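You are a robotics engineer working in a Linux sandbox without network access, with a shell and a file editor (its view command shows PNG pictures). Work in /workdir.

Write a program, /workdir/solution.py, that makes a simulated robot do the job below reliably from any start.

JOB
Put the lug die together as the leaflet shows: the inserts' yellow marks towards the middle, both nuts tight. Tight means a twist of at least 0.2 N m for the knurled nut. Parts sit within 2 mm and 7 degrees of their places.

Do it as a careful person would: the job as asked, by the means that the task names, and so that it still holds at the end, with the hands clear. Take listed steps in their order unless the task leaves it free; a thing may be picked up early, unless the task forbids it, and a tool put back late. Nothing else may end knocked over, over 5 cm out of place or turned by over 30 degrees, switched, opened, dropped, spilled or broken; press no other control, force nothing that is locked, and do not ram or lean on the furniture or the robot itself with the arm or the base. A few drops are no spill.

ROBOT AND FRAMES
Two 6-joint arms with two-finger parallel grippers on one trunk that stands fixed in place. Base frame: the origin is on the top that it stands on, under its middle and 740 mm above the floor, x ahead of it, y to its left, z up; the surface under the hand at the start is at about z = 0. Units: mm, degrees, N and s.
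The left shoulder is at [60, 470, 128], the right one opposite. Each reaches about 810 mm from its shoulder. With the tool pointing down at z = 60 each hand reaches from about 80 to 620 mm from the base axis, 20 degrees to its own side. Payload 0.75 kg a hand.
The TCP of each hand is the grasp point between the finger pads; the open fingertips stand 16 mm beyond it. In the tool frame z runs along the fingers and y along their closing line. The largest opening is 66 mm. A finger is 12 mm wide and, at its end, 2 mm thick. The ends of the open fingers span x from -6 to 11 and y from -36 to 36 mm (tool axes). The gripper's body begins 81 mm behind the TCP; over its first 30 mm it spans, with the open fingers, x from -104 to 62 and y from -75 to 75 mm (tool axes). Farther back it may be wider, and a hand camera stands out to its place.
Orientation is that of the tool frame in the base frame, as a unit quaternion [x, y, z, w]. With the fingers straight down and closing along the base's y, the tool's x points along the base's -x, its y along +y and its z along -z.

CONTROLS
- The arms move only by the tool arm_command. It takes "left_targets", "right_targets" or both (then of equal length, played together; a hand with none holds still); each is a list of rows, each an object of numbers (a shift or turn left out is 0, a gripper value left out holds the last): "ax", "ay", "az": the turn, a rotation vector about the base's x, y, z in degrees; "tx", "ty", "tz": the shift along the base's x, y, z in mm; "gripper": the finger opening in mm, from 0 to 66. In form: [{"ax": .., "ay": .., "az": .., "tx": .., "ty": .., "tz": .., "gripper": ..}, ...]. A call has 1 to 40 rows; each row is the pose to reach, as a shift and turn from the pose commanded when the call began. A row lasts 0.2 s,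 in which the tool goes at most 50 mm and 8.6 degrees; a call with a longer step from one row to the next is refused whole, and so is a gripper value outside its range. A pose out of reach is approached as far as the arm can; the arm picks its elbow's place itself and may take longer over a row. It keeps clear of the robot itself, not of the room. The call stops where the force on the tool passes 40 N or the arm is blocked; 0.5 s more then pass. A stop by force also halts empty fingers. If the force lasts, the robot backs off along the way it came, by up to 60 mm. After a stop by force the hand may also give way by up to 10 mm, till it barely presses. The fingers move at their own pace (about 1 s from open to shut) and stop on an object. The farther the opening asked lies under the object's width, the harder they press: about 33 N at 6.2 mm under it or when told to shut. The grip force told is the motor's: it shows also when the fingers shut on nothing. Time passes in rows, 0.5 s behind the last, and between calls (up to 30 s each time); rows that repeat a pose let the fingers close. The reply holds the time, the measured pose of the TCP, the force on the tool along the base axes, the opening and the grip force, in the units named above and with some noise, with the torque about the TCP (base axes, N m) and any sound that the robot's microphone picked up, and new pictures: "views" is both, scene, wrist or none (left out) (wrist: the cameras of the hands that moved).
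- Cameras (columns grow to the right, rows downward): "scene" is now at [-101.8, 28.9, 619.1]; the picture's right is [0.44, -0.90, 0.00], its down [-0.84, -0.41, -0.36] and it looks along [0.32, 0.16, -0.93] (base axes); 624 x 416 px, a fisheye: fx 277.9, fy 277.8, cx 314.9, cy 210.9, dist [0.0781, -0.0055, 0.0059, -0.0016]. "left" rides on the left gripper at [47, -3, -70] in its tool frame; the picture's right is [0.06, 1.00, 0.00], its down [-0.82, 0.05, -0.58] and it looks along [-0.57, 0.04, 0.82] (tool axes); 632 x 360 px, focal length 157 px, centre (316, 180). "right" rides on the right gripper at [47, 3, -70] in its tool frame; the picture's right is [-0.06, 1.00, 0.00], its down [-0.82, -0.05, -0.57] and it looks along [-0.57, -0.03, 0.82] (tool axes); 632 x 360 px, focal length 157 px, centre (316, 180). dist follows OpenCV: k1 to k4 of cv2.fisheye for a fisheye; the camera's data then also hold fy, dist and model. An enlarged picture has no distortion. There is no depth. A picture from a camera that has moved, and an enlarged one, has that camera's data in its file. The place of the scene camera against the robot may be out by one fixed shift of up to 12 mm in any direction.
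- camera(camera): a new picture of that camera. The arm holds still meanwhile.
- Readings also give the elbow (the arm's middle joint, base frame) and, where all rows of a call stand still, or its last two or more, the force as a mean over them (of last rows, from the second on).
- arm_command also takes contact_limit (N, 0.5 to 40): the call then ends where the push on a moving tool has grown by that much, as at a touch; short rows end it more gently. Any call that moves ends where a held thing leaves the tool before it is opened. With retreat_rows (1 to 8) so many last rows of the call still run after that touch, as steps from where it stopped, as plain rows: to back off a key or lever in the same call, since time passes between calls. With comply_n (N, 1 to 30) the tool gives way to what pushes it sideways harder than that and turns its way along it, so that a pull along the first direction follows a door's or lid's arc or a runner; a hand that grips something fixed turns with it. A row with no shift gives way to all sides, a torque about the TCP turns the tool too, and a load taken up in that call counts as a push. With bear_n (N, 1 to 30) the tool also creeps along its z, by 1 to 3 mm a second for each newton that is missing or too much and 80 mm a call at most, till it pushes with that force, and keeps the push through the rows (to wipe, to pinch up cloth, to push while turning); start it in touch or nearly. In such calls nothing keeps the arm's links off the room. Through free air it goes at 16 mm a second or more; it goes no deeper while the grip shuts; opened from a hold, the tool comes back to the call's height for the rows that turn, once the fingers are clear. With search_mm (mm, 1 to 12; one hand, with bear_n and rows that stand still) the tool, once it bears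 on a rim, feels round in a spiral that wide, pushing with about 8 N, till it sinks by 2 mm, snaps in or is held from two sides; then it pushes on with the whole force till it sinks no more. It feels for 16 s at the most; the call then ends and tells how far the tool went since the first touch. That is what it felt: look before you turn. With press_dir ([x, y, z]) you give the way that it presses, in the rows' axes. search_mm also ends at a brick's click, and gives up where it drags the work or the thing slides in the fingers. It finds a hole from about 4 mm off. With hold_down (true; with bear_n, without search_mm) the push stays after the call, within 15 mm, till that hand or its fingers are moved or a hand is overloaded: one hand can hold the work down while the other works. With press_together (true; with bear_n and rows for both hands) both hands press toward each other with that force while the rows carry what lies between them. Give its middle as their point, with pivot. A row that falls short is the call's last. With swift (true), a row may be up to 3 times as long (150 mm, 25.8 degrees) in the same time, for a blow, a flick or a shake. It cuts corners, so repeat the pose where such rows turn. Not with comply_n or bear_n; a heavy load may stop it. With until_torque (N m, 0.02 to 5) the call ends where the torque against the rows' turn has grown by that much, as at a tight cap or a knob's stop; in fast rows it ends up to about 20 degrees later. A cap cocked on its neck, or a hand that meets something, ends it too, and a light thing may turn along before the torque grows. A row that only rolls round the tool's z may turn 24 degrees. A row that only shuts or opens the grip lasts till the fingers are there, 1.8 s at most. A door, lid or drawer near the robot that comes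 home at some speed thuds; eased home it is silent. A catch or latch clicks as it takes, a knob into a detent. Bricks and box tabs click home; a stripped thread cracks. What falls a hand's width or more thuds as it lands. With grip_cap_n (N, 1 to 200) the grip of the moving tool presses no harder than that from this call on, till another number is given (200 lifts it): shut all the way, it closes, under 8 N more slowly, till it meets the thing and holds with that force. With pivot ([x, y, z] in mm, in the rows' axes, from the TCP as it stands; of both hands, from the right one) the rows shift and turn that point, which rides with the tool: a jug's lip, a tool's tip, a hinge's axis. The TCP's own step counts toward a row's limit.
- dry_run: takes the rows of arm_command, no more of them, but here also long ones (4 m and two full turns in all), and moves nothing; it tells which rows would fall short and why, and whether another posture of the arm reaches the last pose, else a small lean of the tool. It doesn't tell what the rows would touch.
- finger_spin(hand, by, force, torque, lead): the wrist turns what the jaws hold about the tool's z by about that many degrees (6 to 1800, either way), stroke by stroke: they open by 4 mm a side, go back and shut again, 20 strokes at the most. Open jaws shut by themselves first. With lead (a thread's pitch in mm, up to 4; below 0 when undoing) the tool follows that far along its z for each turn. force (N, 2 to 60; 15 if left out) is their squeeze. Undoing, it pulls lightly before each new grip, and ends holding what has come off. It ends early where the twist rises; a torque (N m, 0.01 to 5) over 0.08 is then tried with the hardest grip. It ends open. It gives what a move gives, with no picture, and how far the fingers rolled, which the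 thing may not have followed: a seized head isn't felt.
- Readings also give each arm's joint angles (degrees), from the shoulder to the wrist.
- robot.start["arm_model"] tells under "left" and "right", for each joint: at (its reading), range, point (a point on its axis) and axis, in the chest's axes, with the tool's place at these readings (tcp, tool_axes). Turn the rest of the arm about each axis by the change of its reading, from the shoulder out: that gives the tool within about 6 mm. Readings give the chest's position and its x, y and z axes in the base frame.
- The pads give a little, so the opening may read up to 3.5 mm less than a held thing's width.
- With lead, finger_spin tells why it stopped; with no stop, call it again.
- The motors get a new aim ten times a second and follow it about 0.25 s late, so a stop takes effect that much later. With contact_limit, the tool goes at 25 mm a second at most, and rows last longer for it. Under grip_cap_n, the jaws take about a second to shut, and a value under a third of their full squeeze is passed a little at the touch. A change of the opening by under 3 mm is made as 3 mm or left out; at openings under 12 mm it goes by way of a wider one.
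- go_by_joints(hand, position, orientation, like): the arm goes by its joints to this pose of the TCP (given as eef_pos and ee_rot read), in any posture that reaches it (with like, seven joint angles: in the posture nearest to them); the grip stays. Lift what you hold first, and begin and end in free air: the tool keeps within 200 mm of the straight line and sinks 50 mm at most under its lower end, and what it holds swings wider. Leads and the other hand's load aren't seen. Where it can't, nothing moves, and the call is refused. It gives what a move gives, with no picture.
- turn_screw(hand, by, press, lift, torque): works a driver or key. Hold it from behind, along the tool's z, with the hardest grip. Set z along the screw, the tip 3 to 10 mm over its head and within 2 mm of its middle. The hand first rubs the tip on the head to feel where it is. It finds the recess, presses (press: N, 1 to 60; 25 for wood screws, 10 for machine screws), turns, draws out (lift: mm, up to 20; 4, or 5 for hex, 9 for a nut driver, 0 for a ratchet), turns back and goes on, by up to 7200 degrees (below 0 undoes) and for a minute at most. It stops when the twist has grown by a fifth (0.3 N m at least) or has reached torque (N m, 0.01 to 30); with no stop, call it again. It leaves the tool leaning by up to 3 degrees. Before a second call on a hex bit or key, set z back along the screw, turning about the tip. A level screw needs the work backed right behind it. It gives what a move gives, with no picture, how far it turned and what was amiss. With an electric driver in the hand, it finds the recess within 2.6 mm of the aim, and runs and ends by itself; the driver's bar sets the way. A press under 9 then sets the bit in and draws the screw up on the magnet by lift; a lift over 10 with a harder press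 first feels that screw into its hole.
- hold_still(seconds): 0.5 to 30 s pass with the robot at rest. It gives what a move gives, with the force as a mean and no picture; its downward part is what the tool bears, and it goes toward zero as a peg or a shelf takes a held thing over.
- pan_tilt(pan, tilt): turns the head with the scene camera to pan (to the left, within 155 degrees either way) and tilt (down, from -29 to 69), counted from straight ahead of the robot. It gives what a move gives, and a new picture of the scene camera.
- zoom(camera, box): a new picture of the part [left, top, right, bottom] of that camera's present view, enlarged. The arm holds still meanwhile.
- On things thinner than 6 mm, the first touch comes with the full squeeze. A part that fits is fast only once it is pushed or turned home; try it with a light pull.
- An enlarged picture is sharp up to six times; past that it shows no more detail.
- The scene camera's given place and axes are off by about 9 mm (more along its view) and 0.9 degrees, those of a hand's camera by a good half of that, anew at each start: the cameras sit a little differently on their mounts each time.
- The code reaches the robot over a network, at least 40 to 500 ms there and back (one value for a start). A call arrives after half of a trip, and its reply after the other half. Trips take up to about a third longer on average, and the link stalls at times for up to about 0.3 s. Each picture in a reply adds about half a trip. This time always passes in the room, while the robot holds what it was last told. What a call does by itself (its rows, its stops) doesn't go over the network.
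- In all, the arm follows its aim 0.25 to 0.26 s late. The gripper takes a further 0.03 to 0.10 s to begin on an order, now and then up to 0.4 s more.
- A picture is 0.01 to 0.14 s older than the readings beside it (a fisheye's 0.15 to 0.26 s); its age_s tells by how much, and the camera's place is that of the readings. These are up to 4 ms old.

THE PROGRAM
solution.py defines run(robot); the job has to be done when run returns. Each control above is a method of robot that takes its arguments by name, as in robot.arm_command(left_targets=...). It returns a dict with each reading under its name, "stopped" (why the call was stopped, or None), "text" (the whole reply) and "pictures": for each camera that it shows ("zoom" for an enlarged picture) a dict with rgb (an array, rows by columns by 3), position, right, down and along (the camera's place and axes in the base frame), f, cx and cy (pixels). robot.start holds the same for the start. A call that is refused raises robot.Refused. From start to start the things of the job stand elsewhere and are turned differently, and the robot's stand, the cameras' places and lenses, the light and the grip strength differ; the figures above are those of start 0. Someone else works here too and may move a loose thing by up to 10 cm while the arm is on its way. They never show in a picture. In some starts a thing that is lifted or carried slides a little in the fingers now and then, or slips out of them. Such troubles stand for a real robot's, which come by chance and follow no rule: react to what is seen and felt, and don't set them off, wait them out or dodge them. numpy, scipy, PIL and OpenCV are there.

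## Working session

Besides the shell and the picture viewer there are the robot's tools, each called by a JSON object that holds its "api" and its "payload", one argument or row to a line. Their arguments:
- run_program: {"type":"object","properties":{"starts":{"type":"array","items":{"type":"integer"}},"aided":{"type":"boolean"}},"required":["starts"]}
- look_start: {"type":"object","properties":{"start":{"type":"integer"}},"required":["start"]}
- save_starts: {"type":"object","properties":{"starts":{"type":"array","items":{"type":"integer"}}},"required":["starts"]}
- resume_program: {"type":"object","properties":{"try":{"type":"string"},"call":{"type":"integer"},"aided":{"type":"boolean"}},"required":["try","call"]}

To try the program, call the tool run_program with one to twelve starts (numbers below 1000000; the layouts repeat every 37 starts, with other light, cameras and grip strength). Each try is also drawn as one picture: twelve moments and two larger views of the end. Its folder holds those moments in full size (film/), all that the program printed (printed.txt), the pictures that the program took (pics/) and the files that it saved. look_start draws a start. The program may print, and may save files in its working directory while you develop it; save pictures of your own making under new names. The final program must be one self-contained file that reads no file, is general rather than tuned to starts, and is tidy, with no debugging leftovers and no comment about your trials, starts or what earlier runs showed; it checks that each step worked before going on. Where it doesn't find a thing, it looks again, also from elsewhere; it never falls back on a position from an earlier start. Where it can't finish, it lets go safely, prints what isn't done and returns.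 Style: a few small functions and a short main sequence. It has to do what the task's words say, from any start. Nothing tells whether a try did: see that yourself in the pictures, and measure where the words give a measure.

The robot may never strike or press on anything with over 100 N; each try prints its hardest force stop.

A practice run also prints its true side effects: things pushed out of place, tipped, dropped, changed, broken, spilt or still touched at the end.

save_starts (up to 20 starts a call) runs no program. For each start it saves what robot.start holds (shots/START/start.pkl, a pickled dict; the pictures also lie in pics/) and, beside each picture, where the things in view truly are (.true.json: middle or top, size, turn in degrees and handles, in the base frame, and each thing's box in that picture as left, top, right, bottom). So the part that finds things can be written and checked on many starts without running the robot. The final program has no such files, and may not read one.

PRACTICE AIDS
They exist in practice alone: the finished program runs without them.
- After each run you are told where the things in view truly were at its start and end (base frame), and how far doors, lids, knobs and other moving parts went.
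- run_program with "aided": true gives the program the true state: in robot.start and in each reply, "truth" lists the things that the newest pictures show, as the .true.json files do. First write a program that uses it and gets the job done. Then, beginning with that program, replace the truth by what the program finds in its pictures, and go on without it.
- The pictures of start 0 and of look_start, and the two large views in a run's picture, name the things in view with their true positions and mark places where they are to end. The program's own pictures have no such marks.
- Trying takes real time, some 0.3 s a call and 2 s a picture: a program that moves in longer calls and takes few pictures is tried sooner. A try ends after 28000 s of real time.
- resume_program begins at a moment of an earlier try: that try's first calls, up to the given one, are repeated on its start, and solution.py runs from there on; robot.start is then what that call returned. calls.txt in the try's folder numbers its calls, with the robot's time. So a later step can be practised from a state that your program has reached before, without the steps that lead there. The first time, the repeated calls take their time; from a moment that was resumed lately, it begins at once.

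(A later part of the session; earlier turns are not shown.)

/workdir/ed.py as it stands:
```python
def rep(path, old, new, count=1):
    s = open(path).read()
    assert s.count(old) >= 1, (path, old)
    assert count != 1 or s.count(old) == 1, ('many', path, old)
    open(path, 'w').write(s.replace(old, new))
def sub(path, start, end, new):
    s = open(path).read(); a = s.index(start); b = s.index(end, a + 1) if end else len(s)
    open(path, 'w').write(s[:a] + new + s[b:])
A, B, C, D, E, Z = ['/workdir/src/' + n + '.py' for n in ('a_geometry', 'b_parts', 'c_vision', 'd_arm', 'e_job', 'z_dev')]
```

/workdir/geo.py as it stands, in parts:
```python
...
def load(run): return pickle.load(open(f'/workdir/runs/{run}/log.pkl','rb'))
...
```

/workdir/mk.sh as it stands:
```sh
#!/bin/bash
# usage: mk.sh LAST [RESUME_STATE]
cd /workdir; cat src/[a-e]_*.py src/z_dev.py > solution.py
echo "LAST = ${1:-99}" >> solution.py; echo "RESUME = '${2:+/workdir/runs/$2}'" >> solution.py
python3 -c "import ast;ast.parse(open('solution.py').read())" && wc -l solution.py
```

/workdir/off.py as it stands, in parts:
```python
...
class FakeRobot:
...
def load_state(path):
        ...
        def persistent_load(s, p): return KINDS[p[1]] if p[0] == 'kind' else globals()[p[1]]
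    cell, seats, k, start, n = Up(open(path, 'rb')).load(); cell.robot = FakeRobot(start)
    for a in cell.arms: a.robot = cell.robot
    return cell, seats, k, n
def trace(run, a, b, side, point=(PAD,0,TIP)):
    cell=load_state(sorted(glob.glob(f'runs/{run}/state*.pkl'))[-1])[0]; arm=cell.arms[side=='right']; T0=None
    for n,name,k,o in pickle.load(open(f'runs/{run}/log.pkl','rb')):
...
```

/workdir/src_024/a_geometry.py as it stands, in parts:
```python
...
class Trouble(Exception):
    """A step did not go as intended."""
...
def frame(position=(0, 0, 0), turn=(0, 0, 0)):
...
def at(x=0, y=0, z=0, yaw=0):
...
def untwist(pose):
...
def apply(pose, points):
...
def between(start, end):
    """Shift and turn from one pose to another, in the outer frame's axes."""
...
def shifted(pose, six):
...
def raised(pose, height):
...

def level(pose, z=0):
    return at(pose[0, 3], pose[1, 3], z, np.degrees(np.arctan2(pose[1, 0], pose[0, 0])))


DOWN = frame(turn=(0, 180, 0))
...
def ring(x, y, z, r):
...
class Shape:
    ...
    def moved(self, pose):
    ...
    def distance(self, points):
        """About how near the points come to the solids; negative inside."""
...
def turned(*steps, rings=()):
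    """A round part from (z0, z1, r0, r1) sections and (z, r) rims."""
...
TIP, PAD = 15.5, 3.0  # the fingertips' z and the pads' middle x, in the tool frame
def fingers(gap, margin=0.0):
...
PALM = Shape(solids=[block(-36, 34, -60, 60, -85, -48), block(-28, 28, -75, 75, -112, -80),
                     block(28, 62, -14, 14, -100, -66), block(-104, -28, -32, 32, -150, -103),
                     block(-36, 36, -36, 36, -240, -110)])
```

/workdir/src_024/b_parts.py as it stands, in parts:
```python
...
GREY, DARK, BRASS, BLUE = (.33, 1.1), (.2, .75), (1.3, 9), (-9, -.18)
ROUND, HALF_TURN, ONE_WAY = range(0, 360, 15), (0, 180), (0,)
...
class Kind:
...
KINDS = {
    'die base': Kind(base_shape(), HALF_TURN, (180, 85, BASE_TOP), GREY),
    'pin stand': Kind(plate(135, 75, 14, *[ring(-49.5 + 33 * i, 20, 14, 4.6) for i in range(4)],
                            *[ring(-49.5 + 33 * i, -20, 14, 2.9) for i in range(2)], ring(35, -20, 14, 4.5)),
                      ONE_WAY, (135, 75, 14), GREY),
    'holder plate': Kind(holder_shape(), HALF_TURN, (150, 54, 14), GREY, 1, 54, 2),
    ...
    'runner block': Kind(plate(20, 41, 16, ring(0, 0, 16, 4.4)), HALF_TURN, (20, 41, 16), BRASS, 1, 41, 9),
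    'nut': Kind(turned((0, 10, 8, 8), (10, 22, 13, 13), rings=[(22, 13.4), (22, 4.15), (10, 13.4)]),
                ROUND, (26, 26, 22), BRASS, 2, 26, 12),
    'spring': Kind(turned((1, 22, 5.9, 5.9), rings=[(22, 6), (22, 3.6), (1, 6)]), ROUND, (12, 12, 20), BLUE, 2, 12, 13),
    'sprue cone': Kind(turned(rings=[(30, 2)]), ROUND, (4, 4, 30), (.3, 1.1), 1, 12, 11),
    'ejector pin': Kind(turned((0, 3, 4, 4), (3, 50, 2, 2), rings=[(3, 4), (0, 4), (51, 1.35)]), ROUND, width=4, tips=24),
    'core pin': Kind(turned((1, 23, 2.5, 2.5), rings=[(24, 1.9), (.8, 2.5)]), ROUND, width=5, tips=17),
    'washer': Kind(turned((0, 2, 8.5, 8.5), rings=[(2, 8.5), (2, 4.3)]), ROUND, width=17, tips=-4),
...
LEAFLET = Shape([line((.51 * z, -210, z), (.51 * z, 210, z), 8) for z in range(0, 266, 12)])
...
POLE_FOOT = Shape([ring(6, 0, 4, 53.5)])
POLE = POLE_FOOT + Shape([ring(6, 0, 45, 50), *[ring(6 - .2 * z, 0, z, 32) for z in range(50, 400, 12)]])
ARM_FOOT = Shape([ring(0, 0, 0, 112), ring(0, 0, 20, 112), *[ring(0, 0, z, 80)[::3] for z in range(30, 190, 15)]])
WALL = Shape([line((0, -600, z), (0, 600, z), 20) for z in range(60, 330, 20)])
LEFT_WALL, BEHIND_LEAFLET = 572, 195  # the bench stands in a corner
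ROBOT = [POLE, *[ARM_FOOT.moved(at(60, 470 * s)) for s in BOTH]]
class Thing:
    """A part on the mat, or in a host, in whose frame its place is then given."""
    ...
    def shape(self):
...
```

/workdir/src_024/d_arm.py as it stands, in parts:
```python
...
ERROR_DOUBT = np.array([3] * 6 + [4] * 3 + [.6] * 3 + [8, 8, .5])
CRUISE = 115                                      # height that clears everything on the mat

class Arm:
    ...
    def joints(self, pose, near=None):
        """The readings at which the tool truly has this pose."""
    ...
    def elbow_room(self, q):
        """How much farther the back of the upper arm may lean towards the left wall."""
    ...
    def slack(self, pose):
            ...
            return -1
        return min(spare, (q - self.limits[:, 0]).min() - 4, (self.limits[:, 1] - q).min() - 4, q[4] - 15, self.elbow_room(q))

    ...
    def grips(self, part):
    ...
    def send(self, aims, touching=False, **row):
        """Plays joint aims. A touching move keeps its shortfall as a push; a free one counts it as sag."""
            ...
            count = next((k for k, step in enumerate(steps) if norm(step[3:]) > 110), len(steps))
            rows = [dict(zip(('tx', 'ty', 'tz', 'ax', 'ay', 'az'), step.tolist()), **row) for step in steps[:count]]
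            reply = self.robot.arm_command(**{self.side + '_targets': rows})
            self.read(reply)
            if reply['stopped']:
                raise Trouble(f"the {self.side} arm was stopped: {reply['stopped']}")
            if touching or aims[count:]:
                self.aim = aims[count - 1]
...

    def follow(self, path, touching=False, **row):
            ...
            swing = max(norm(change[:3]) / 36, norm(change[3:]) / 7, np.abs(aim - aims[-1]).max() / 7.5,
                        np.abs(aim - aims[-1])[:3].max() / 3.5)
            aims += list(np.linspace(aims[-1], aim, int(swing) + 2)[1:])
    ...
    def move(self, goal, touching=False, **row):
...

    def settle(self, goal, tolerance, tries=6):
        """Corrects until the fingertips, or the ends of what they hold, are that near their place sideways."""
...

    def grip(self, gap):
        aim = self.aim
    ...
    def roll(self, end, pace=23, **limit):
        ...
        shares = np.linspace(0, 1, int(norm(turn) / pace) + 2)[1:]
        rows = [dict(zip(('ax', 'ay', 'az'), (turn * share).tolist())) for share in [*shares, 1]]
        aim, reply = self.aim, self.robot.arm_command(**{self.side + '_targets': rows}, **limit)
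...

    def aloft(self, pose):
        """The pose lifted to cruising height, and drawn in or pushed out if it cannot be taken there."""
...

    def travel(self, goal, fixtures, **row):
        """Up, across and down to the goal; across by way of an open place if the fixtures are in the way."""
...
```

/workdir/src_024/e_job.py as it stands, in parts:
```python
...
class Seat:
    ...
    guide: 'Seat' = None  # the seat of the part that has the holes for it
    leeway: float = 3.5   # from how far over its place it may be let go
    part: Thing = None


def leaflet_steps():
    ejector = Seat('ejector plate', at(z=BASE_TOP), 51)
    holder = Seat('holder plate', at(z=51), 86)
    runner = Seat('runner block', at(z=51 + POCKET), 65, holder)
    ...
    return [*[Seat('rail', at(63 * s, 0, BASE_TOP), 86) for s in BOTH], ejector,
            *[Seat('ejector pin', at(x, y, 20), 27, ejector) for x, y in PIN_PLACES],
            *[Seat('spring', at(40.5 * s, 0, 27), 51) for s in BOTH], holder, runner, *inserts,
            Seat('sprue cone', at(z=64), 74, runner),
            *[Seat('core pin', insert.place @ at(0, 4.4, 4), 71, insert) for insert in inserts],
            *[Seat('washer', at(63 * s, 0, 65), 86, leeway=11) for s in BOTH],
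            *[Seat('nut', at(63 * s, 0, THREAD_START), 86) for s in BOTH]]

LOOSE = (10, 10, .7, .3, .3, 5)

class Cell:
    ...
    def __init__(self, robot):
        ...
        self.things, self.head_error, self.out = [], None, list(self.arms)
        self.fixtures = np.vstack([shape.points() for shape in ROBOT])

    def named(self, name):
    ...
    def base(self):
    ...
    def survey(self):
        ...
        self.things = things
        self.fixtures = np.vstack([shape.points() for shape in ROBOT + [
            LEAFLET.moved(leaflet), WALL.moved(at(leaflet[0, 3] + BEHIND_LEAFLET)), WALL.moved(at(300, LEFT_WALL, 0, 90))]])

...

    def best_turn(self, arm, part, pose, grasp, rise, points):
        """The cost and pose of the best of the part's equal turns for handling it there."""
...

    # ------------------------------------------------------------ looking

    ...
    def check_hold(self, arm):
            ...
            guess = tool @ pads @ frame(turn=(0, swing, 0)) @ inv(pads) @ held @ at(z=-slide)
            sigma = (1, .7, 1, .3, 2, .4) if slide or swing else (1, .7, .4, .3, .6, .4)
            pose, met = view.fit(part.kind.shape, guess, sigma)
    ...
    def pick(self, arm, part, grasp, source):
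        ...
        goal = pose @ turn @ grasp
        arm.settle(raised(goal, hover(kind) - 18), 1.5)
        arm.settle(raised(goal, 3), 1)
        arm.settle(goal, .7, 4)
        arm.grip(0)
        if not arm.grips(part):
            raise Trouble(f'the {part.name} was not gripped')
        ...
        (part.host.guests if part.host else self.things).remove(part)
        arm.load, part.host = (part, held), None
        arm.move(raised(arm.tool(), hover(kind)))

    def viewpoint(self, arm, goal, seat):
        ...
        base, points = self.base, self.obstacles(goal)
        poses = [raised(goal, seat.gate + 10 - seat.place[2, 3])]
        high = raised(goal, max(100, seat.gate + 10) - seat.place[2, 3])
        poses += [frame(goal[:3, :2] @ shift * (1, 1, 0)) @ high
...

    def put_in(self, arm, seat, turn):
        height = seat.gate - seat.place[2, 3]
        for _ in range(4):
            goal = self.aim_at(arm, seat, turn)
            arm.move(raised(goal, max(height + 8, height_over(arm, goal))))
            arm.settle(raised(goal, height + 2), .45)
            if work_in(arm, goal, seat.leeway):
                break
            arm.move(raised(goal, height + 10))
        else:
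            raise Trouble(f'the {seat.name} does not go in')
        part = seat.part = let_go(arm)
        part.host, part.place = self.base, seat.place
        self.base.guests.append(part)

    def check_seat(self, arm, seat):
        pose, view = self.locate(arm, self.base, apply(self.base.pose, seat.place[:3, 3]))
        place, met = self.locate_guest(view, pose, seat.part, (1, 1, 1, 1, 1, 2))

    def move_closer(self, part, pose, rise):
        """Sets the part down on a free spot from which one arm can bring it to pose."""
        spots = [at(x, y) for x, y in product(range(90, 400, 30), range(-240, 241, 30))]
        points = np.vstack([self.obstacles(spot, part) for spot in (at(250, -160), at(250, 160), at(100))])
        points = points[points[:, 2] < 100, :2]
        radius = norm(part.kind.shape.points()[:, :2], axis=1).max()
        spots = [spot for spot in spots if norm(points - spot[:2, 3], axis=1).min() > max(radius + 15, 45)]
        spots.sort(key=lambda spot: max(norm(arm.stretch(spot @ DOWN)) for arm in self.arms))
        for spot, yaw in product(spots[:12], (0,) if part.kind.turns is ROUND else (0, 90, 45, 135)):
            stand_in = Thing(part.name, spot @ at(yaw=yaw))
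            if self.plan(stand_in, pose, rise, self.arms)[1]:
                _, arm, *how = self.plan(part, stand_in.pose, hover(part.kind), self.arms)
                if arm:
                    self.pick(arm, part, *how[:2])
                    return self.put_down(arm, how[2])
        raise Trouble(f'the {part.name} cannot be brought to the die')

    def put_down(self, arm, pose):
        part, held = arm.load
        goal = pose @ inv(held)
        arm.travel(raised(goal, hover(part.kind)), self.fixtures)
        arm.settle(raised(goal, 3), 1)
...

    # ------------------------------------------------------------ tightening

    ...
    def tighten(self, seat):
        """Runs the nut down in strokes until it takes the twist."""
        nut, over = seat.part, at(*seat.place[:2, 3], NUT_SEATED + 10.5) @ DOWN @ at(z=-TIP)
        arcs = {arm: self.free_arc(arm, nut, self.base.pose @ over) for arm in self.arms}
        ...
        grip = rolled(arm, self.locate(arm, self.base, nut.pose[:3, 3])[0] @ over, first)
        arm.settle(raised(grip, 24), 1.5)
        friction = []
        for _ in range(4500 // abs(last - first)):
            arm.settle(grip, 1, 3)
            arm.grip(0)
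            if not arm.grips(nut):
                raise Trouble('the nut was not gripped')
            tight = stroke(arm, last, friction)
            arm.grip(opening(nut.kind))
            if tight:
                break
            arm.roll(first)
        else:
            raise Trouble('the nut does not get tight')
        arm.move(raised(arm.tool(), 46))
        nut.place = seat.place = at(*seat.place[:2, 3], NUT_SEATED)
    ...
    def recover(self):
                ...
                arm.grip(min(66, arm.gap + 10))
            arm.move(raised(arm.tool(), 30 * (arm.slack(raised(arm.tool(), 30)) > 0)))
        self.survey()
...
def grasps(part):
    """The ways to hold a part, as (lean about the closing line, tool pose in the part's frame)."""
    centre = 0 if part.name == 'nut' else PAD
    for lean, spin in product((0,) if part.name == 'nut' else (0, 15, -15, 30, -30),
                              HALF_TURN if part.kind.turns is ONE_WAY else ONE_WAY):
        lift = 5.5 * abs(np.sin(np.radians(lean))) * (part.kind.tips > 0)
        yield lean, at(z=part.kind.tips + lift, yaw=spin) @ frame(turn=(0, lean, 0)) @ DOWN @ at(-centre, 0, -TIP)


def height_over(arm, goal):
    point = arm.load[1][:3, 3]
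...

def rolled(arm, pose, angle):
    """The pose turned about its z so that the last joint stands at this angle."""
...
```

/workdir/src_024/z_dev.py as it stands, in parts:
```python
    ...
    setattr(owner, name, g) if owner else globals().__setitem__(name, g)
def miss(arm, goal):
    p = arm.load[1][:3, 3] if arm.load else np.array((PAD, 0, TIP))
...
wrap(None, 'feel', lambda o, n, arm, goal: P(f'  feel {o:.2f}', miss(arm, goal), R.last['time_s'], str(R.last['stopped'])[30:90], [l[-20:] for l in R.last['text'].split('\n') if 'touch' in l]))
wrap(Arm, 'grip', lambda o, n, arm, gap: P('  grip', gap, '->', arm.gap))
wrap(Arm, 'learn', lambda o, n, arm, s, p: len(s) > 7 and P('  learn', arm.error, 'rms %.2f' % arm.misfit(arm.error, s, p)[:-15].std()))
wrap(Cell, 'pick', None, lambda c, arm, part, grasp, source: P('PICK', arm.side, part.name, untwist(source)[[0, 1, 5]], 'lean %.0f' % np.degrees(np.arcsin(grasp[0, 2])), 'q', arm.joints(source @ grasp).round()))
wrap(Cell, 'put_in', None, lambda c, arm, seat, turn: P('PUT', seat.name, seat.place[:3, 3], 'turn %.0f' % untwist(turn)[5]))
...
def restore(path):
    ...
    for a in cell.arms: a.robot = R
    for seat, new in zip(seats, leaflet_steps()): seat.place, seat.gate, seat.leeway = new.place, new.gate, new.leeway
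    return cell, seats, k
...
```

```bash
cd /workdir && python3 - <<'EOF'
from ed import *
rep(B, """Kind(turned((0, 10, 8, 8), (10, 22, 13, 13), rings=[(22, 13.4), (22, 4.15), (10, 13.4)]),
                ROUND, (26, 26, 22), BRASS, 2, 26, 12),""", """Kind(turned((0, 12, 8, 8), (12, 22, 13.6, 13.6), rings=[(22, 13.85), (22, 4.3), (12, 13.85)]),
                ROUND, (27, 27, 22), BRASS, 2, 27, 11),""")
rep(B, "BLUE, 2, 12, 13),", "BLUE, 2, 12, 14.5),")
rep(B, "width=5, tips=17)", "width=5, tips=15)")

rep(D, "CRUISE = 115 ", "ROW = ('tx', 'ty', 'tz', 'ax', 'ay', 'az')\nCRUISE = 115 ")
rep(D, "(q - self.limits[:, 0]).min() - 4, (self.limits[:, 1] - q).min() - 4,", "(q - self.limits[:, 0]).min() - 7, (self.limits[:, 1] - q).min() - 7,")
rep(D, "rows = [dict(zip(('tx', 'ty', 'tz', 'ax', 'ay', 'az'), step.tolist()), **row) for step in steps[:count]]", "rows = [dict(zip(ROW, step.tolist()), **row) for step in steps[:count]]")
rep(D, """            if reply['stopped']:
                raise Trouble(f"the {self.side}""", """            if reply['stopped']:
                self.aim = self.q
                raise Trouble(f"the {self.side}""")
rep(D, "np.abs(aim - aims[-1])[:3].max() / 3.5)", "np.abs(aim - aims[-1])[:3].max() / (2.2 if self.load else 3.5))")
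sub(D, "    def settle(self", "    def grip(self", '''    def nudge(self, *steps):
        """Shifts and turns the aim a little, with no allowance for friction."""
        start = self.tool(self.aim)
        self.send([self.joints(shifted(start, np.r_[step, 0, 0, 0][:6]), self.aim) for step in (*steps, steps[-1])], True)

    def miss(self, goal):
        """Where the load, or the fingertips, are against the goal."""
        point = self.load[1][:3, 3] if self.load else (PAD, 0, TIP)
        return apply(self.tool(), point) - apply(goal, point)

    def sink(self, goal, floor=0, gate=0):
        """Steers down to floor mm over the goal, slowly through gate, or until held up; gives the height."""
        asked, trail = 0, []
        while True:
            *off, height = self.miss(goal)
            over = height - gate
            stall = asked - min((then for then, was in trail if was - height < 1), default=asked)
            if height < floor + .5 or stall >= (4 if over < 3 else 12):
                return height
            trail.append((asked, height))
            step = min(np.clip(over / 2.2, 1, 8) if over > -2 else 4, max(1, height - floor))
            turn = between(self.tool(), goal)[3:]
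            aside = -.55 * beyond(np.array(off), .5 * (over < -2))
            self.nudge(np.r_[aside, -step, .5 * beyond(turn[:2], .8), .5 * beyond(turn[2:], .2)])
            asked += step

    def wiggle(self, radius):
        """Leads the hand round a small circle; tells whether it has sunk."""
        height, angles = self.tool()[2, 3], np.radians(range(0, 541, 45))
        radii = radius * np.minimum(1, np.minimum(angles, angles[::-1]) / (np.pi / 2))
        self.nudge(*np.c_[radii * np.cos(angles), radii * np.sin(angles), 0 * angles])
        return self.tool()[2, 3] < height - 1.8

''')
rep(D, "rows = [dict(zip(('ax', 'ay', 'az'), (turn * share).tolist()))", "rows = [dict(zip(ROW[3:], (turn * share).tolist()))")
sub(D, "    def aloft(self", "    def travel(self", '''    def drawn_in(self, pose, reach):
        """The pose, shifted towards or away from the shoulder as far as reach and the wall demand."""
        x, y, z = self.stretch(pose)
        outward = np.array([x, y, 0]) / np.hypot(x, y)
        pose = frame(outward * min(0, np.sqrt(reach ** 2 - z ** 2) - np.hypot(x, y))) @ pose
        while self.elbow_room(self.joints(pose)) < 0:
            pose = frame(outward * 5) @ pose
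        return pose

    def lift(self, height):
        self.move(self.drawn_in(raised(self.tool(), height), 600))

    def aloft(self, pose):
        lowest = apply(pose, self.load[1][:3, 3] if self.load else (0, 0, TIP))[2]
        return self.drawn_in(raised(pose, max(0, CRUISE - lowest)), 555 if self.load else 585)

''')
rep(A, "def level(pose", '''def beyond(vector, zone):
    """What is left of the vector outside a zone round nought."""
    return vector * max(0, 1 - zone / (norm(vector) + 1e-9))


def level(pose''')

rep(E, "    leeway: float = 3.5   # from how far over its place it may be let go\n", "    drop: float = 0       # from how far over its place it is let go; nought: when it rests\n")
rep(E, "    part: Thing = None\n", """    part: Thing = None

    @property
    def rise(self):
        return self.gate - self.place[2, 3]
""")
rep(E, "Seat('ejector pin', at(x, y, 20), 27, ejector)", "Seat('ejector pin', at(x, y, 20), 27, ejector, 2)")
rep(E, "Seat('spring', at(40.5 * s, 0, 27), 51)", "Seat('spring', at(40.5 * s, 0, 27), 51, drop=16)")
rep(E, "Seat('sprue cone', at(z=64), 74, runner)", "Seat('sprue cone', at(z=64), 74, runner, 2)")
rep(E, "at(0, 4.4, 4), 71, insert)", "at(0, 4.4, 4), 71, insert, 2)")
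rep(E, "86, leeway=11)", "86, drop=9)")
rep(E, "LOOSE = (10, 10, .7, .3, .3, 5)", "LOOSE = (10, 10, 1.2, .3, .3, 5)\nAWKWARD = 20   # the cost beyond which a pose is no good for fine work")
sub(E, "    def best_turn(self", "    # ------------------------------------------------------------ looking", '''    def best_turn(self, arm, part, pose, grasp, points):
        """The cost and pose of the best of the part's equal turns for handling it there."""
        body, options = PALM + fingers(opening(part.kind)), [(np.inf, pose)]
        for turn in part.kind.turns:
            tool = pose @ at(yaw=turn) @ grasp
            slack = min(arm.slack(tool), arm.slack(raised(tool, hover(part.kind))))
            if slack > 0:
                above = points[points[:, 2] > apply(tool, (PAD, 0, TIP))[2] - 1]
                room = body.distance(apply(inv(tool), above))
                if room > .3:
                    stretch = max(0, norm(arm.stretch(raised(tool, 40))) - 520)
                    cost = 14 / min(room, 12) + 20 / min(slack + 2, 30) + stretch ** 2 / 250 + abs(arm.joints(tool)[5]) / 300
                    options.append((cost, pose @ at(yaw=turn)))
        return min(options, key=lambda option: option[0])

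    def plan(self, part, pose):
        """The best (cost, arm, grasp, part's turned pose) for moving the part to pose."""
        here, there = self.obstacles(part.pose, part), self.obstacles(pose, part)
        best = (np.inf, None, None, None)
        for (lean, grasp), arm in product(grasps(part), self.arms):
            if abs(lean) / 5 + 3 < best[0]:
                cost, source = self.best_turn(arm, part, part.pose, grasp, here)
                more = self.best_turn(arm, part, pose, grasp, there)[0] if cost < best[0] else np.inf
                if more < AWKWARD and cost + more + abs(lean) / 5 < best[0]:
                    best = cost + more + abs(lean) / 5, arm, grasp, source
        return best

    def free_spots(self, part, onward=None):
        """Poses for the part on the mat between the arms, from which it can be brought to onward."""
        points = np.vstack([self.obstacles(spot, part) for spot in (at(250, -160), at(250, 160), at(100))])
        points = points[points[:, 2] < 100, :2]
        radius = max(45, norm(part.kind.shape.points()[:, :2], axis=1).max() + 15)
        spots = [at(x, y) for x, y in product(range(90, 400, 30), range(-240, 241, 30))
                 if norm(points - (x, y), axis=1).min() > radius]
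        spots.sort(key=lambda spot: max(norm(arm.stretch(spot @ DOWN)) for arm in self.arms))
        for spot, yaw in product(spots[:12], (0,) if part.kind.turns is ROUND else (0, 90, 45, 135)):
            if onward is None or self.plan(Thing(part.name, spot @ at(yaw=yaw)), onward)[1]:
                yield spot @ at(yaw=yaw)

''')
rep(E, "else (1, .7, .4, .3, .6, .4)", "else (1, .7, .4, .3, 1, .4)")
rep(E, """        arm.settle(raised(goal, hover(kind) - 18), 1.5)
        arm.settle(raised(goal, 3), 1)
        arm.settle(goal, .7, 4)
        arm.grip(0)
""", """        arm.move(raised(goal, hover(kind) - 6))
        if arm.sink(goal) > 4:
            raise Trouble(f'the fingers do not get round the {part.name}')
        arm.grip(0)
""")
rep(E, """        arm.load, part.host = (part, held), None
        arm.move(raised(arm.tool(), hover(kind)))""", """        arm.load, part.host = (part, held), None
        arm.lift(hover(kind))""")
rep(E, """        poses = [raised(goal, seat.gate + 10 - seat.place[2, 3])]
        high = raised(goal, max(100, seat.gate + 10) - seat.place[2, 3])""", """        poses = [raised(goal, seat.rise + 14)]
        high = raised(goal, max(100 - seat.gate, 14) + seat.rise)""")
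sub(E, "    def put_in(self", "    # ------------------------------------------------------------ tightening", '''    def put_in(self, arm, seat, turn):
        for _ in range(5):
            goal = self.aim_at(arm, seat, turn)
            arm.move(raised(goal, max(seat.rise + 12, arm.miss(goal)[2])))
            if work_in(arm, goal, seat):
                break
            arm.move(raised(goal, seat.rise + 14))
        else:
            raise Trouble(f'the {seat.name} does not go in')
        part = seat.part = arm.load[0]
        part.host, part.place = self.base, seat.place
        self.base.guests.append(part)
        let_go(arm)

    def check_seat(self, arm, seat):
        pose, view = self.locate(arm, self.base, apply(self.base.pose, seat.place[:3, 3]))
        place, met = self.locate_guest(view, pose, seat.part, (1, 1, 1, 1, 1, 2))

    def put_down(self, arm, onward=None):
        """Sets the held part on the mat, where it can be picked up again."""
        part, held = arm.load
        for spot in self.free_spots(part, onward):
            cost, pose = self.best_turn(arm, part, spot, inv(held), self.obstacles(spot))
            if cost < AWKWARD:
                goal = pose @ inv(held)
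                arm.travel(raised(goal, hover(part.kind)), self.fixtures)
                arm.sink(goal, -9, 4)
                part.place = level(arm.tool() @ held)
                self.things.append(part)
                return let_go(arm)
        raise Trouble(f'there is no place to set the {part.name} down')

    def fetch(self, name, pose):
        """Picks up the part that is easiest to bring to pose, if need be by way of the mat; gives the arm."""
        parts = sorted(self.named(name), key=lambda part: norm(part.pose[:3, 3] - pose[:3, 3]))
        if not parts:
            raise Trouble(f'no {name} is in sight')
        (_, arm, *how), part = min(((self.plan(part, pose), part) for part in parts[:2]), key=lambda pair: pair[0][0])
        for spot in () if arm else self.free_spots(part, pose):
            _, arm, *how = self.plan(part, spot)
            if arm:
                break
        if not arm:
            raise Trouble(f'the {name} cannot be brought to the die')
        self.pick(arm, part, *how)
        return arm

    def fill(self, seat):
        pose = self.base.pose @ raised(seat.place, seat.drop)
        while not seat.part:
            arm = next((arm for arm in self.arms if arm.load), None) or self.fetch(seat.name, pose)
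            self.park(arm)
            part, held = arm.load
            cost, target = self.best_turn(arm, part, pose, inv(held), self.obstacles(pose))
            if cost > AWKWARD + 10:
                self.put_down(arm, pose)
            else:
                self.put_in(arm, seat, inv(pose) @ target)
                self.check_seat(arm, seat)

''')
rep(E, """        arm.settle(raised(grip, 24), 1.5)
        friction = []
        for _ in range(4500 // abs(last - first)):
            arm.settle(grip, 1, 3)
            arm.grip(0)
            if not arm.grips(nut):
                raise Trouble('the nut was not gripped')
            tight = stroke(arm, last, friction)
            arm.grip(opening(nut.kind))
            if tight:
                break
            arm.roll(first)
        else:
            raise Trouble('the nut does not get tight')
        arm.move(raised(arm.tool(), 46))""", """        arm.move(raised(grip, 36))
        arm.sink(grip)
        friction = []
        for _ in range(4500 // abs(last - first)):
            for _ in range(3):
                if norm(arm.miss(grip)) > 1.2:
                    arm.move(grip)
            arm.grip(0)
            if not arm.grips(nut):
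                raise Trouble('the nut was not gripped')
            arm.nudge((0, 0, -5))
            tight = stroke(arm, last, friction)
            arm.nudge((0, 0, 5))
            arm.grip(opening(nut.kind))
            if tight:
                break
            arm.roll(first)
        else:
            raise Trouble('the nut does not get tight')
        arm.lift(46)""")
rep(E, "            arm.move(raised(arm.tool(), 30 * (arm.slack(raised(arm.tool(), 30)) > 0)))", "            arm.lift(40)")
rep(E, """    centre = 0 if part.name == 'nut' else PAD
    for lean, spin in product((0,) if part.name == 'nut' else (0, 15, -15, 30, -30),
                              HALF_TURN if part.kind.turns is ONE_WAY else ONE_WAY):""", """    for lean, spin in product((0, 15, -15, 30, -30), HALF_TURN if part.kind.turns is ONE_WAY else ONE_WAY):""")
rep(E, "@ DOWN @ at(-centre, 0, -TIP)", "@ DOWN @ at(-PAD, 0, -TIP)")
sub(E, "def height_over(", "def rolled(", '''def work_in(arm, goal, seat):
    """Lowers the load into its seat, wiggling it where it is held up; tells whether it has got home."""
    for _ in range(4):
        if arm.sink(goal, seat.drop or -6, seat.rise) < max(3.5, seat.drop + 1):
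            return True
        if not any(map(arm.wiggle, (1.5, 2.5, 3.5))):
            break
    return False


def let_go(arm):
    """Eases off the push, opens the fingers and lifts them clear."""
    kind, arm.load = arm.load[0].kind, None
    arm.nudge((0, 0, 4))
    arm.grip(opening(kind))
    arm.lift(hover(kind))


''')
sub(Z, "def miss(arm, goal):", "wrap(Arm, 'grip'", '''def miss(arm, goal): return np.r_[arm.miss(goal), between(goal, arm.tool())[3:]]
GOAL = [None]; TRAIL = []
def sink_before(arm, goal, *a): GOAL[0] = goal; TRAIL.clear()
def sink_after(o, n, arm, goal, floor=0, gate=0):
    near = [m for m in TRAIL if abs(m[2] - gate) < 2.2]
    P(f'  sink {o:.2f} in {n}', miss(arm, goal), 'F', R.last[arm.side + '_wrist_force'], 'gate', ' '.join('%.1f@%.1f' % (norm(m[:2]), m[2] - gate) for m in near) if arm.load else '')
wrap(Arm, 'sink', sink_after, sink_before)
wrap(Arm, 'nudge', lambda o, n, arm, *a: GOAL[0] is not None and TRAIL.append(arm.miss(GOAL[0])))
wrap(Arm, 'wiggle', lambda o, n, arm, r: P(f'  wiggle {r} {o}', miss(arm, GOAL[0]), 'F', R.last[arm.side + '_wrist_force']))
wrap(Cell, 'put_down', None, lambda *a: P('PUTDOWN'))
''')
rep(Z, "seat.place, seat.gate, seat.leeway = new.place, new.gate, new.leeway", "seat.gate, seat.drop = new.gate, new.drop")
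rep(Z, "'q', arm.joints(source @ grasp).round()))", "'q', arm.joints(source @ grasp).round(), 'st %.0f' % norm(arm.stretch(source @ grasp))))")
EOF
cat > pl1.py <<'EOF'
from off import *
def dry(path):
    cell,_,k,n=load_state(path); seats=leaflet_steps(); out=[]; t0=time.time()
    for t in cell.things: t.kind=KINDS[t.name]
    for seat in seats:
        pose=cell.base.pose@raised(seat.place,seat.drop); relay=''
        parts=sorted(cell.named(seat.name),key=lambda p:norm(p.pose[:3,3]-pose[:3,3]))
        (c,arm,g,src),part=min(((cell.plan(p,pose),p) for p in parts[:2]),key=lambda e:e[0][0])
        if not arm:
            for spot in cell.free_spots(part,pose):
                c1,arm,g,src=cell.plan(part,spot)
                if arm: break
            if not arm: out.append(seat.name[:3]+' NONE'); continue
            relay='R%.0f:'%norm(arm.stretch(src@g))
            (part.host.guests if part.host else cell.things).remove(part); part.host=None; part.place=spot; cell.things.append(part)
            c,arm,g,src=cell.plan(part,pose)
        c2,tg=cell.best_turn(arm,part,pose,g,cell.obstacles(pose,part)); lean=np.degrees(np.arcsin(g[0,2]))
        out.append(f"{seat.name[:2]}{relay}{arm.side[0].upper()}{abs(lean):.0f}/{norm(arm.stretch(src@g)):.0f}/{norm(arm.stretch(tg@g)):.0f}/{c2:.0f}")
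        (part.host.guests if part.host else cell.things).remove(part); part.host=cell.base; part.place=seat.place; cell.base.guests.append(part); seat.part=part
    for seat in seats[-2:]:
        over=at(*seat.place[:2,3],NUT_SEATED+10.5)@DOWN@at(z=-TIP)
        out.append('arc'+str([len(cell.free_arc(a,seat.part,cell.base.pose@over)) for a in cell.arms]))
    print(path[9:-12],'%.0fs'%(time.time()-t0),' '.join(out))
for p in sys.argv[1:]: dry(p)
EOF
(python3 pl1.py runs/024_start{0,1,2,3,5,6}/state00.pkl > o_a.txt 2>&1 &  python3 pl1.py runs/024_start{7,8,9,10,12,19}/state00.pkl > o_b.txt 2>&1; wait); cat o_a.txt o_b.txt
```

```text
start0 6s raL0/377/508/2 raR0/505/412/2 ejL0/384/567/15 ejR0/355/474/2 ejR0/331/487/3 ejR0/308/432/2 ejR0/288/450/2 spR0/403/495/4 spR0/299/431/5 hoR0/522/463/2 ruL15/289/523/3 inL30/387/493/4 inL0/236/552/11 spR0/206/471/2 coR0/305/450/2 coR0/331/494/2 waR0/350/517/3 waR0/383/424/2 nuR0/484/517/3 nuL30/399/533/5 arc[10, 7] arc[0, 11]
start1 15s raL0/364/453/2 raL15/354/514/2 ejL15/231/449/12 ejR15/345/531/4 ejR30/417/515/3 ejR0/363/536/6 ejR15/281/499/4 spR30/316/513/10 spR15/488/485/3 hoR15/509/522/3 ruL0/542/518/2 inL15/374/491/3 inL0/347/495/3 spR15/358/522/3 coR15/326/499/2 coL30/531/420/2 waR30/248/530/4 waR0/266/522/3 nuR30/311/524/3 nuR0/335/523/4 arc[10, 0] arc[6, 11]
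start2 8s raL0/336/506/2 raL30/420/517/2 ejL0/386/555/11 ejR0/362/501/2 ejR0/334/506/3 ejR0/306/452/2 ejR0/280/461/2 spR0/416/521/5 spR0/238/443/6 hoR15/514/432/2 ruL15/412/520/3 inR0/498/464/2 inL15/384/497/2 spR0/414/491/2 coR0/346/467/2 coR0/316/516/2 waR15/363/492/2 waR0/359/433/2 nuR15/393/496/2 nuR0/284/440/2 arc[10, 5] arc[0, 9]
start3 12s raL0/420/399/2 raR0/354/474/2 ejL15/264/508/12 ejR15/228/509/2 ejR15/270/510/3 ejR0/249/509/2 ejR0/223/514/2 spL30/527/320/4 spR15/242/448/3 hoL0/510/465/2 ruL0/348/469/2 inL0/367/494/2 inL0/303/444/2 spR15/384/491/2 coR0/265/521/3 coR15/265/517/2 waR30/306/493/3 waR0/310/485/2 nuR30/333/498/2 nuR0/309/490/2 arc[10, 0] arc[6, 10]
start5 9s raL0/439/458/2 raL15/256/521/2 ejL0/382/513/2 ejR0/321/518/3 ejR0/298/525/4 ejR0/278/472/2 ejR0/260/478/2 spL0/507/480/6 spR15/382/414/3 hoR30/506/395/3 ruL0/315/525/3 inL15/402/497/3 inL0/491/501/2 spR0/430/510/2 coR0/295/485/2 coR0/270/530/5 waR15/298/512/2 waR0/283/450/2 nuR15/430/517/2 nuR0/299/456/2 arc[9, 6] arc[6, 10]
start6 9s raL0/323/501/2 raL30/307/504/2 ejL0/420/542/6 ejR0/360/513/3 ejR0/332/516/3 ejR0/305/467/2 ejR0/280/468/2 spR0/339/536/7 spR15/256/404/3 hoL30/523/467/3 ruL15/336/509/2 inL15/388/529/5 inL15/496/494/2 spR15/494/449/2 coR0/343/478/2 coR0/314/529/4 waR15/352/505/2 waR0/365/442/2 nuR15/464/511/2 nuR0/320/448/2 arc[11, 6] arc[0, 10]
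start7 9s raR15/520/507/2 raL0/329/542/7 ejL0/344/551/9 ejR0/361/480/2 ejR0/339/459/3 ejR0/318/464/2 ejR0/300/436/3 spR30/513/522/4 spR30/511/427/3 hoR15/503/443/2 ruL30/359/540/6 inL15/386/547/8 inL30/392/542/8 spR0/361/471/2 coR0/334/465/2 coR0/310/476/2 waR0/443/491/2 waR0/397/449/2 nuR0/227/499/2 nuR0/181/457/2 arc[11, 10] arc[10, 11]
start8 9s raL0/392/458/2 raL30/264/469/2 ejL0/277/516/2 ejR0/259/487/2 ejR0/288/489/3 ejR0/230/437/2 ejR0/203/443/2 spR0/348/506/4 spL30/399/508/10 hoR0/477/467/2 ruL0/427/528/4 inL15/452/498/3 inL0/250/502/2 spR0/233/475/2 coR0/253/451/2 coR0/284/501/2 waR0/313/531/5 waR0/344/416/2 nuR0/380/532/5 nuR0/314/423/2 arc[11, 6] arc[0, 11]
start9 10s raL0/330/455/2 raL15/290/520/2 ejL0/431/512/2 ejR0/324/528/4 ejR15/344/509/3 ejR0/266/486/2 ejR0/238/498/2 spR0/334/554/13 spR0/456/478/5 hoR15/490/468/2 ruL0/351/524/3 inL15/462/495/3 inL0/382/499/2 spR0/379/519/3 coR0/283/501/2 coR15/282/496/2 waR15/403/521/4 waR0/380/469/2 nuR15/450/528/4 nuR0/431/475/2 arc[10, 6] arc[6, 10]
start10 11s raL0/350/506/2 raL30/348/511/3 ejL0/426/553/10 ejR15/341/489/2 ejR15/314/505/3 ejR0/334/496/2 ejR0/308/509/2 spR30/355/473/10 spR0/465/489/5 hoR15/522/478/2 ruL15/426/520/3 inL30/456/493/4 inL15/429/498/2 spR0/479/530/5 coR0/373/511/2 coR15/310/506/2 waR15/435/531/5 waR0/383/479/2 nuR30/395/483/2 nuR0/288/486/2 arc[10, 0] arc[0, 11]
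start12 11s raL0/342/467/2 raR0/462/455/2 ejL15/249/463/12 ejR15/402/503/2 ejR15/370/502/2 ejR0/290/493/2 ejR0/261/492/2 spL0/341/486/5 spL0/365/553/12 hoR15/522/466/2 ruL0/496/524/3 inL15/274/500/3 inL0/475/504/3 spR0/520/523/3 coR0/324/503/2 coR15/327/501/2 waR15/365/530/4 waR0/361/466/2 nuR30/312/510/2 nuR0/478/472/2 arc[9, 0] arc[7, 10]
start19 13s raR30/463/290/4 raR397:R0/518/283/2 eje NONE ejR0/337/370/2 ejR0/313/363/3 ejR0/291/324/2 ejR0/271/318/2 spR15/460/432/11 spR15/396/264/3 hoR15/523/296/2 ruR256:R0/516/354/2 inR30/516/228/3 inR286:R15/525/326/3 spR0/404/358/2 coR0/312/337/2 coR0/286/382/2 waR0/392/412/4 waR0/360/301/2 nuR0/482/414/2 nuR0/196/310/2 arc[0, 3] arc[0, 11]
```

```bash
cd /workdir && sed -i 's/NUT_SEATED + 10.5/NUT_SEATED + 13.5/' src/e_job.py && sed -i 's/NUT_SEATED+10.5/NUT_SEATED+13.5/' pl1.py && python3 - <<'EOF'
from off import *
cell,_,k,n=load_state('runs/024_start19/state02.pkl'); seats=leaflet_steps(); seat=seats[2]
part=cell.named(seat.name)[0]; pose=cell.base.pose@seat.place; print(untwist(part.pose),untwist(pose))
for lean,g in grasps(part):
    print(lean,[('%.1f'%cell.best_turn(a,part,part.pose,g,cell.obstacles(part.pose,part))[0],'%.1f'%cell.best_turn(a,part,pose,g,cell.obstacles(pose,part))[0]) for a in cell.arms])
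for s in cell.free_spots(part): print(untwist(s)[[0,1,5]], cell.plan(Thing(part.name,s),pose)[0],cell.plan(part,s)[0])
EOF
python3 pl1.py runs/024_start{0,19}/state00.pkl | sed 's/.*nu//'
```

```text
[318.1  277.89   0.     0.     0.    -0.49] [   6.84 -161.01   17.      0.      0.     88.46]
0 [('2.0', 'inf'), ('inf', '1.9')]
15 [('1.9', 'inf'), ('inf', 'inf')]
-15 [('2.3', '56.1'), ('inf', '25.6')]
30 [('1.9', 'inf'), ('inf', 'inf')]
-30 [('2.7', 'inf'), ('inf', 'inf')]
[270.  90.   0.] inf 4.001684734381348
[270.  90.  90.] inf 3.882332029096397
[270.  90.  45.] inf 4.0316208424587
[270.  90. 135.] inf 3.8525585188131033
[ 90. 150.   0.] inf 4.080796267999887
[ 90. 150.  90.] inf 3.803082891254676
[ 90. 150.  45.] inf 3.951743536337668
[ 90. 150. 135.] inf 3.9314923314236
[270. 120.   0.] inf 3.9950531498431836
[270. 120.  90.] inf 3.888809450779842
[270. 120.  45.] inf 4.038081947312184
[270. 120. 135.] inf 3.846010954728847
[270. 150.   0.] inf 3.9875244297487327
[270. 150.  90.] inf 3.8961691553678497
[270. 150.  45.] inf 4.045430920609618
[270. 150. 135.] inf 3.838577292250343
[300. 150.   0.] inf 3.975406869295262
[300. 150.  90.] inf 3.9083596161616443
[300. 150.  45.] inf 4.057718268426294
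[300. 150. 135.] inf 3.82645644719343
[270. 180.   0.] inf 3.9789319727681955
[270. 180.  90.] inf 3.9045771254105683
[270. 180.  45.] inf 4.053836559118511
[270. 180. 135.] inf 3.830092439056302
[300. 180.   0.] inf 3.9664243344797687
[300. 180.  90.] inf 3.9171824254211245
[300. 180.  45.] inf 4.066551276046192
[300. 180. 135.] inf 3.8175719894413795
[330. 180.   0.] inf 3.9551058818541858
[330. 180.  90.] inf 3.9286102587182232
[330. 180.  45.] inf 4.078076684942976
[330. 180. 135.] inf 3.8062290168338784
[270. 210.   0.] inf 3.969075210265497
[270. 210.  90.] inf 3.914234201967866
[270. 210.  45.] inf 4.063503556822078
[270. 210. 135.] inf 3.8203572214236425
[360. 180.   0.] inf 3.9448838686396366
[360. 180.  90.] inf 3.938947422108873
[360. 180.  45.] inf 4.088499539553048
[360. 180. 135.] inf 3.7959742691873375
[300. 210.   0.] inf 3.956252318886306
[300. 210.  90.] inf 3.927186993390051
[300. 210.  45.] inf 4.076579077980043
[300. 210. 135.] inf 3.807507884183143
[330. 210.   0.] inf 3.944802958965118
[330. 210.  90.] inf 3.9387747765942196
[330. 210.  45.] inf 4.088273352766953
[330. 210. 135.] inf 3.79602049466747
L30/399/533/5 arc[33, 33] arc[0, 33]
R0/196/310/2 arc[0, 5] arc[0, 33]
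```

```bash
cd /workdir && python3 -c "
import cv2,glob
im=cv2.imread(sorted(glob.glob('runs/024_start19/map*.png'))[0]); cv2.imwrite('v/a.png',cv2.resize(im,None,fx=.6,fy=.6,interpolation=cv2.INTER_AREA))"
```

```text
(no output)
```

View /workdir/v/a.png

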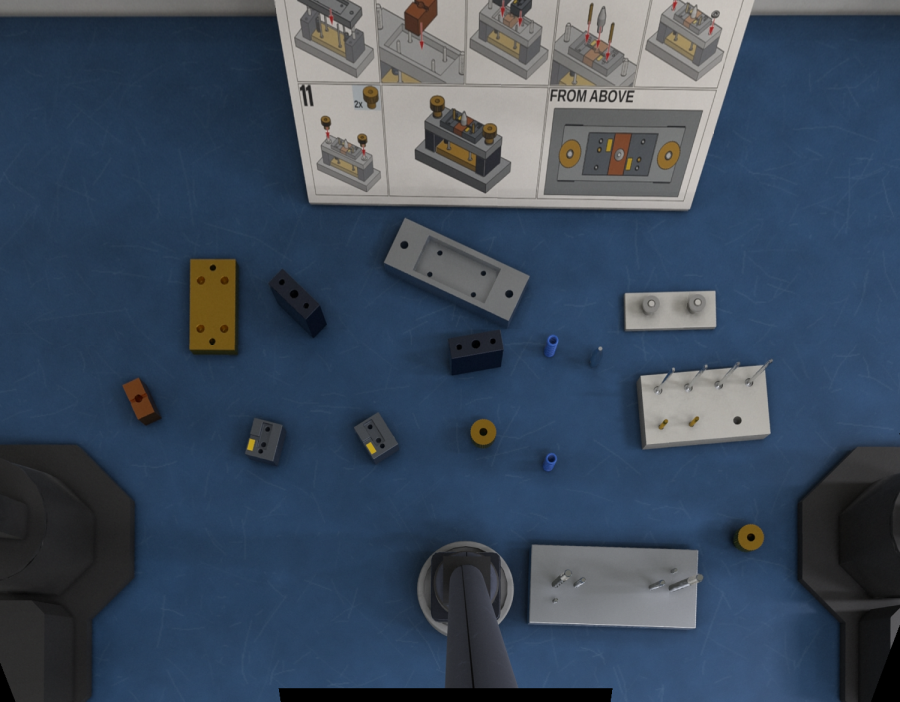

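```bash
cd /workdir && python3 - <<'EOF'
from ed import *
sub(E, "    def free_spots(self", "    # ------------------------------------------------------------ looking", '''    def free_spots(self, part, onward=None):
        """Poses for the part on the mat between the arms, from which it can be brought to onward."""
        taken = np.zeros((1200, 1200), 'u1')
        for points in [apply(thing.pose, thing.shape.points()) for thing in self.things if thing is not part] + self.standing:
            hull = cv2.convexHull((points[:, :2] + 600).astype('i4'))
            cv2.polylines(cv2.fillConvexPoly(taken, hull, 1), [hull], True, 1, 24)
        outline = part.kind.shape.points()
        places = sorted(product(range(70, 400, 15), range(-240, 241, 15)), key=lambda xy: np.hypot(xy[0] - 60, abs(xy[1]) + 470))
        for (x, y), yaw in product(places, (0,) if part.kind.turns is ROUND else (0, 90, 30, 120, 60, 150)):
            spot = at(x, y, 0, yaw)
            columns, rows, _ = (apply(spot, outline) + 600).astype(int).T
            if not taken[rows, columns].any() and (onward is None or self.plan(Thing(part.name, spot), onward)[1]):
                yield spot

''')
rep(E, """        self.fixtures = np.vstack([shape.points() for shape in ROBOT])
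""", """        self.standing = [shape.points() for shape in ROBOT]

    @property
    def fixtures(self):
        return np.vstack(self.standing)
""")
rep(E, """        self.fixtures = np.vstack([shape.points() for shape in ROBOT + [
            LEAFLET.moved(leaflet), WALL.moved(at(leaflet[0, 3] + BEHIND_LEAFLET)), WALL.moved(at(300, LEFT_WALL, 0, 90))]])""",
"""        self.standing = [shape.points() for shape in ROBOT + [
            LEAFLET.moved(leaflet), WALL.moved(at(leaflet[0, 3] + BEHIND_LEAFLET)), WALL.moved(at(300, LEFT_WALL, 0, 90))]]""")
rep(B, "ring(6 - .2 * z, 0, z, 32)", "ring(6 - .2 * z, 0, z, 28)")
rep('off.py', "cell.robot = FakeRobot(start)\n", """cell.robot = FakeRobot(start)
    if 'fixtures' in cell.__dict__:
        f=cell.__dict__.pop('fixtures'); a=sum(len(s.points()) for s in ROBOT[1:])+len(POLE.points())+4*30; b=len(LEAFLET.points()); w=len(WALL.points())
        cell.standing=[s.points() for s in ROBOT]+[f[-2*w-b:-2*w],f[-2*w:-w],f[-w:]]
""")
EOF
python3 pl1.py runs/024_start19/state00.pkl
```

```text
start19 9s raR30/463/290/4 raR397:R0/485/283/2 ejR331:R0/488/335/2 ejR0/337/370/2 ejR0/313/363/3 ejR0/291/324/2 ejR0/271/318/2 spR15/460/432/11 spR15/396/264/3 hoR15/523/296/2 ruR256:R0/483/354/2 inR30/516/228/3 inR286:R15/491/326/3 spR0/404/358/2 coR0/312/337/2 coR0/286/382/2 waR0/392/412/3 waR0/360/301/2 nuR0/482/418/2 nuR0/196/310/2 arc[0, 6] arc[0, 33]
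```

```bash
cd /workdir && python3 - <<'EOF'
from ed import *
rep(E, '''    """Eases off the push, opens the fingers and lifts them clear."""
    kind, arm.load = arm.load[0].kind, None
    arm.nudge((0, 0, 4))
''', '''    """Opens the fingers and lifts them clear."""
    kind, arm.load = arm.load[0].kind, None
''')
EOF
./mk.sh 99
```

```text
1361 solution.py
```

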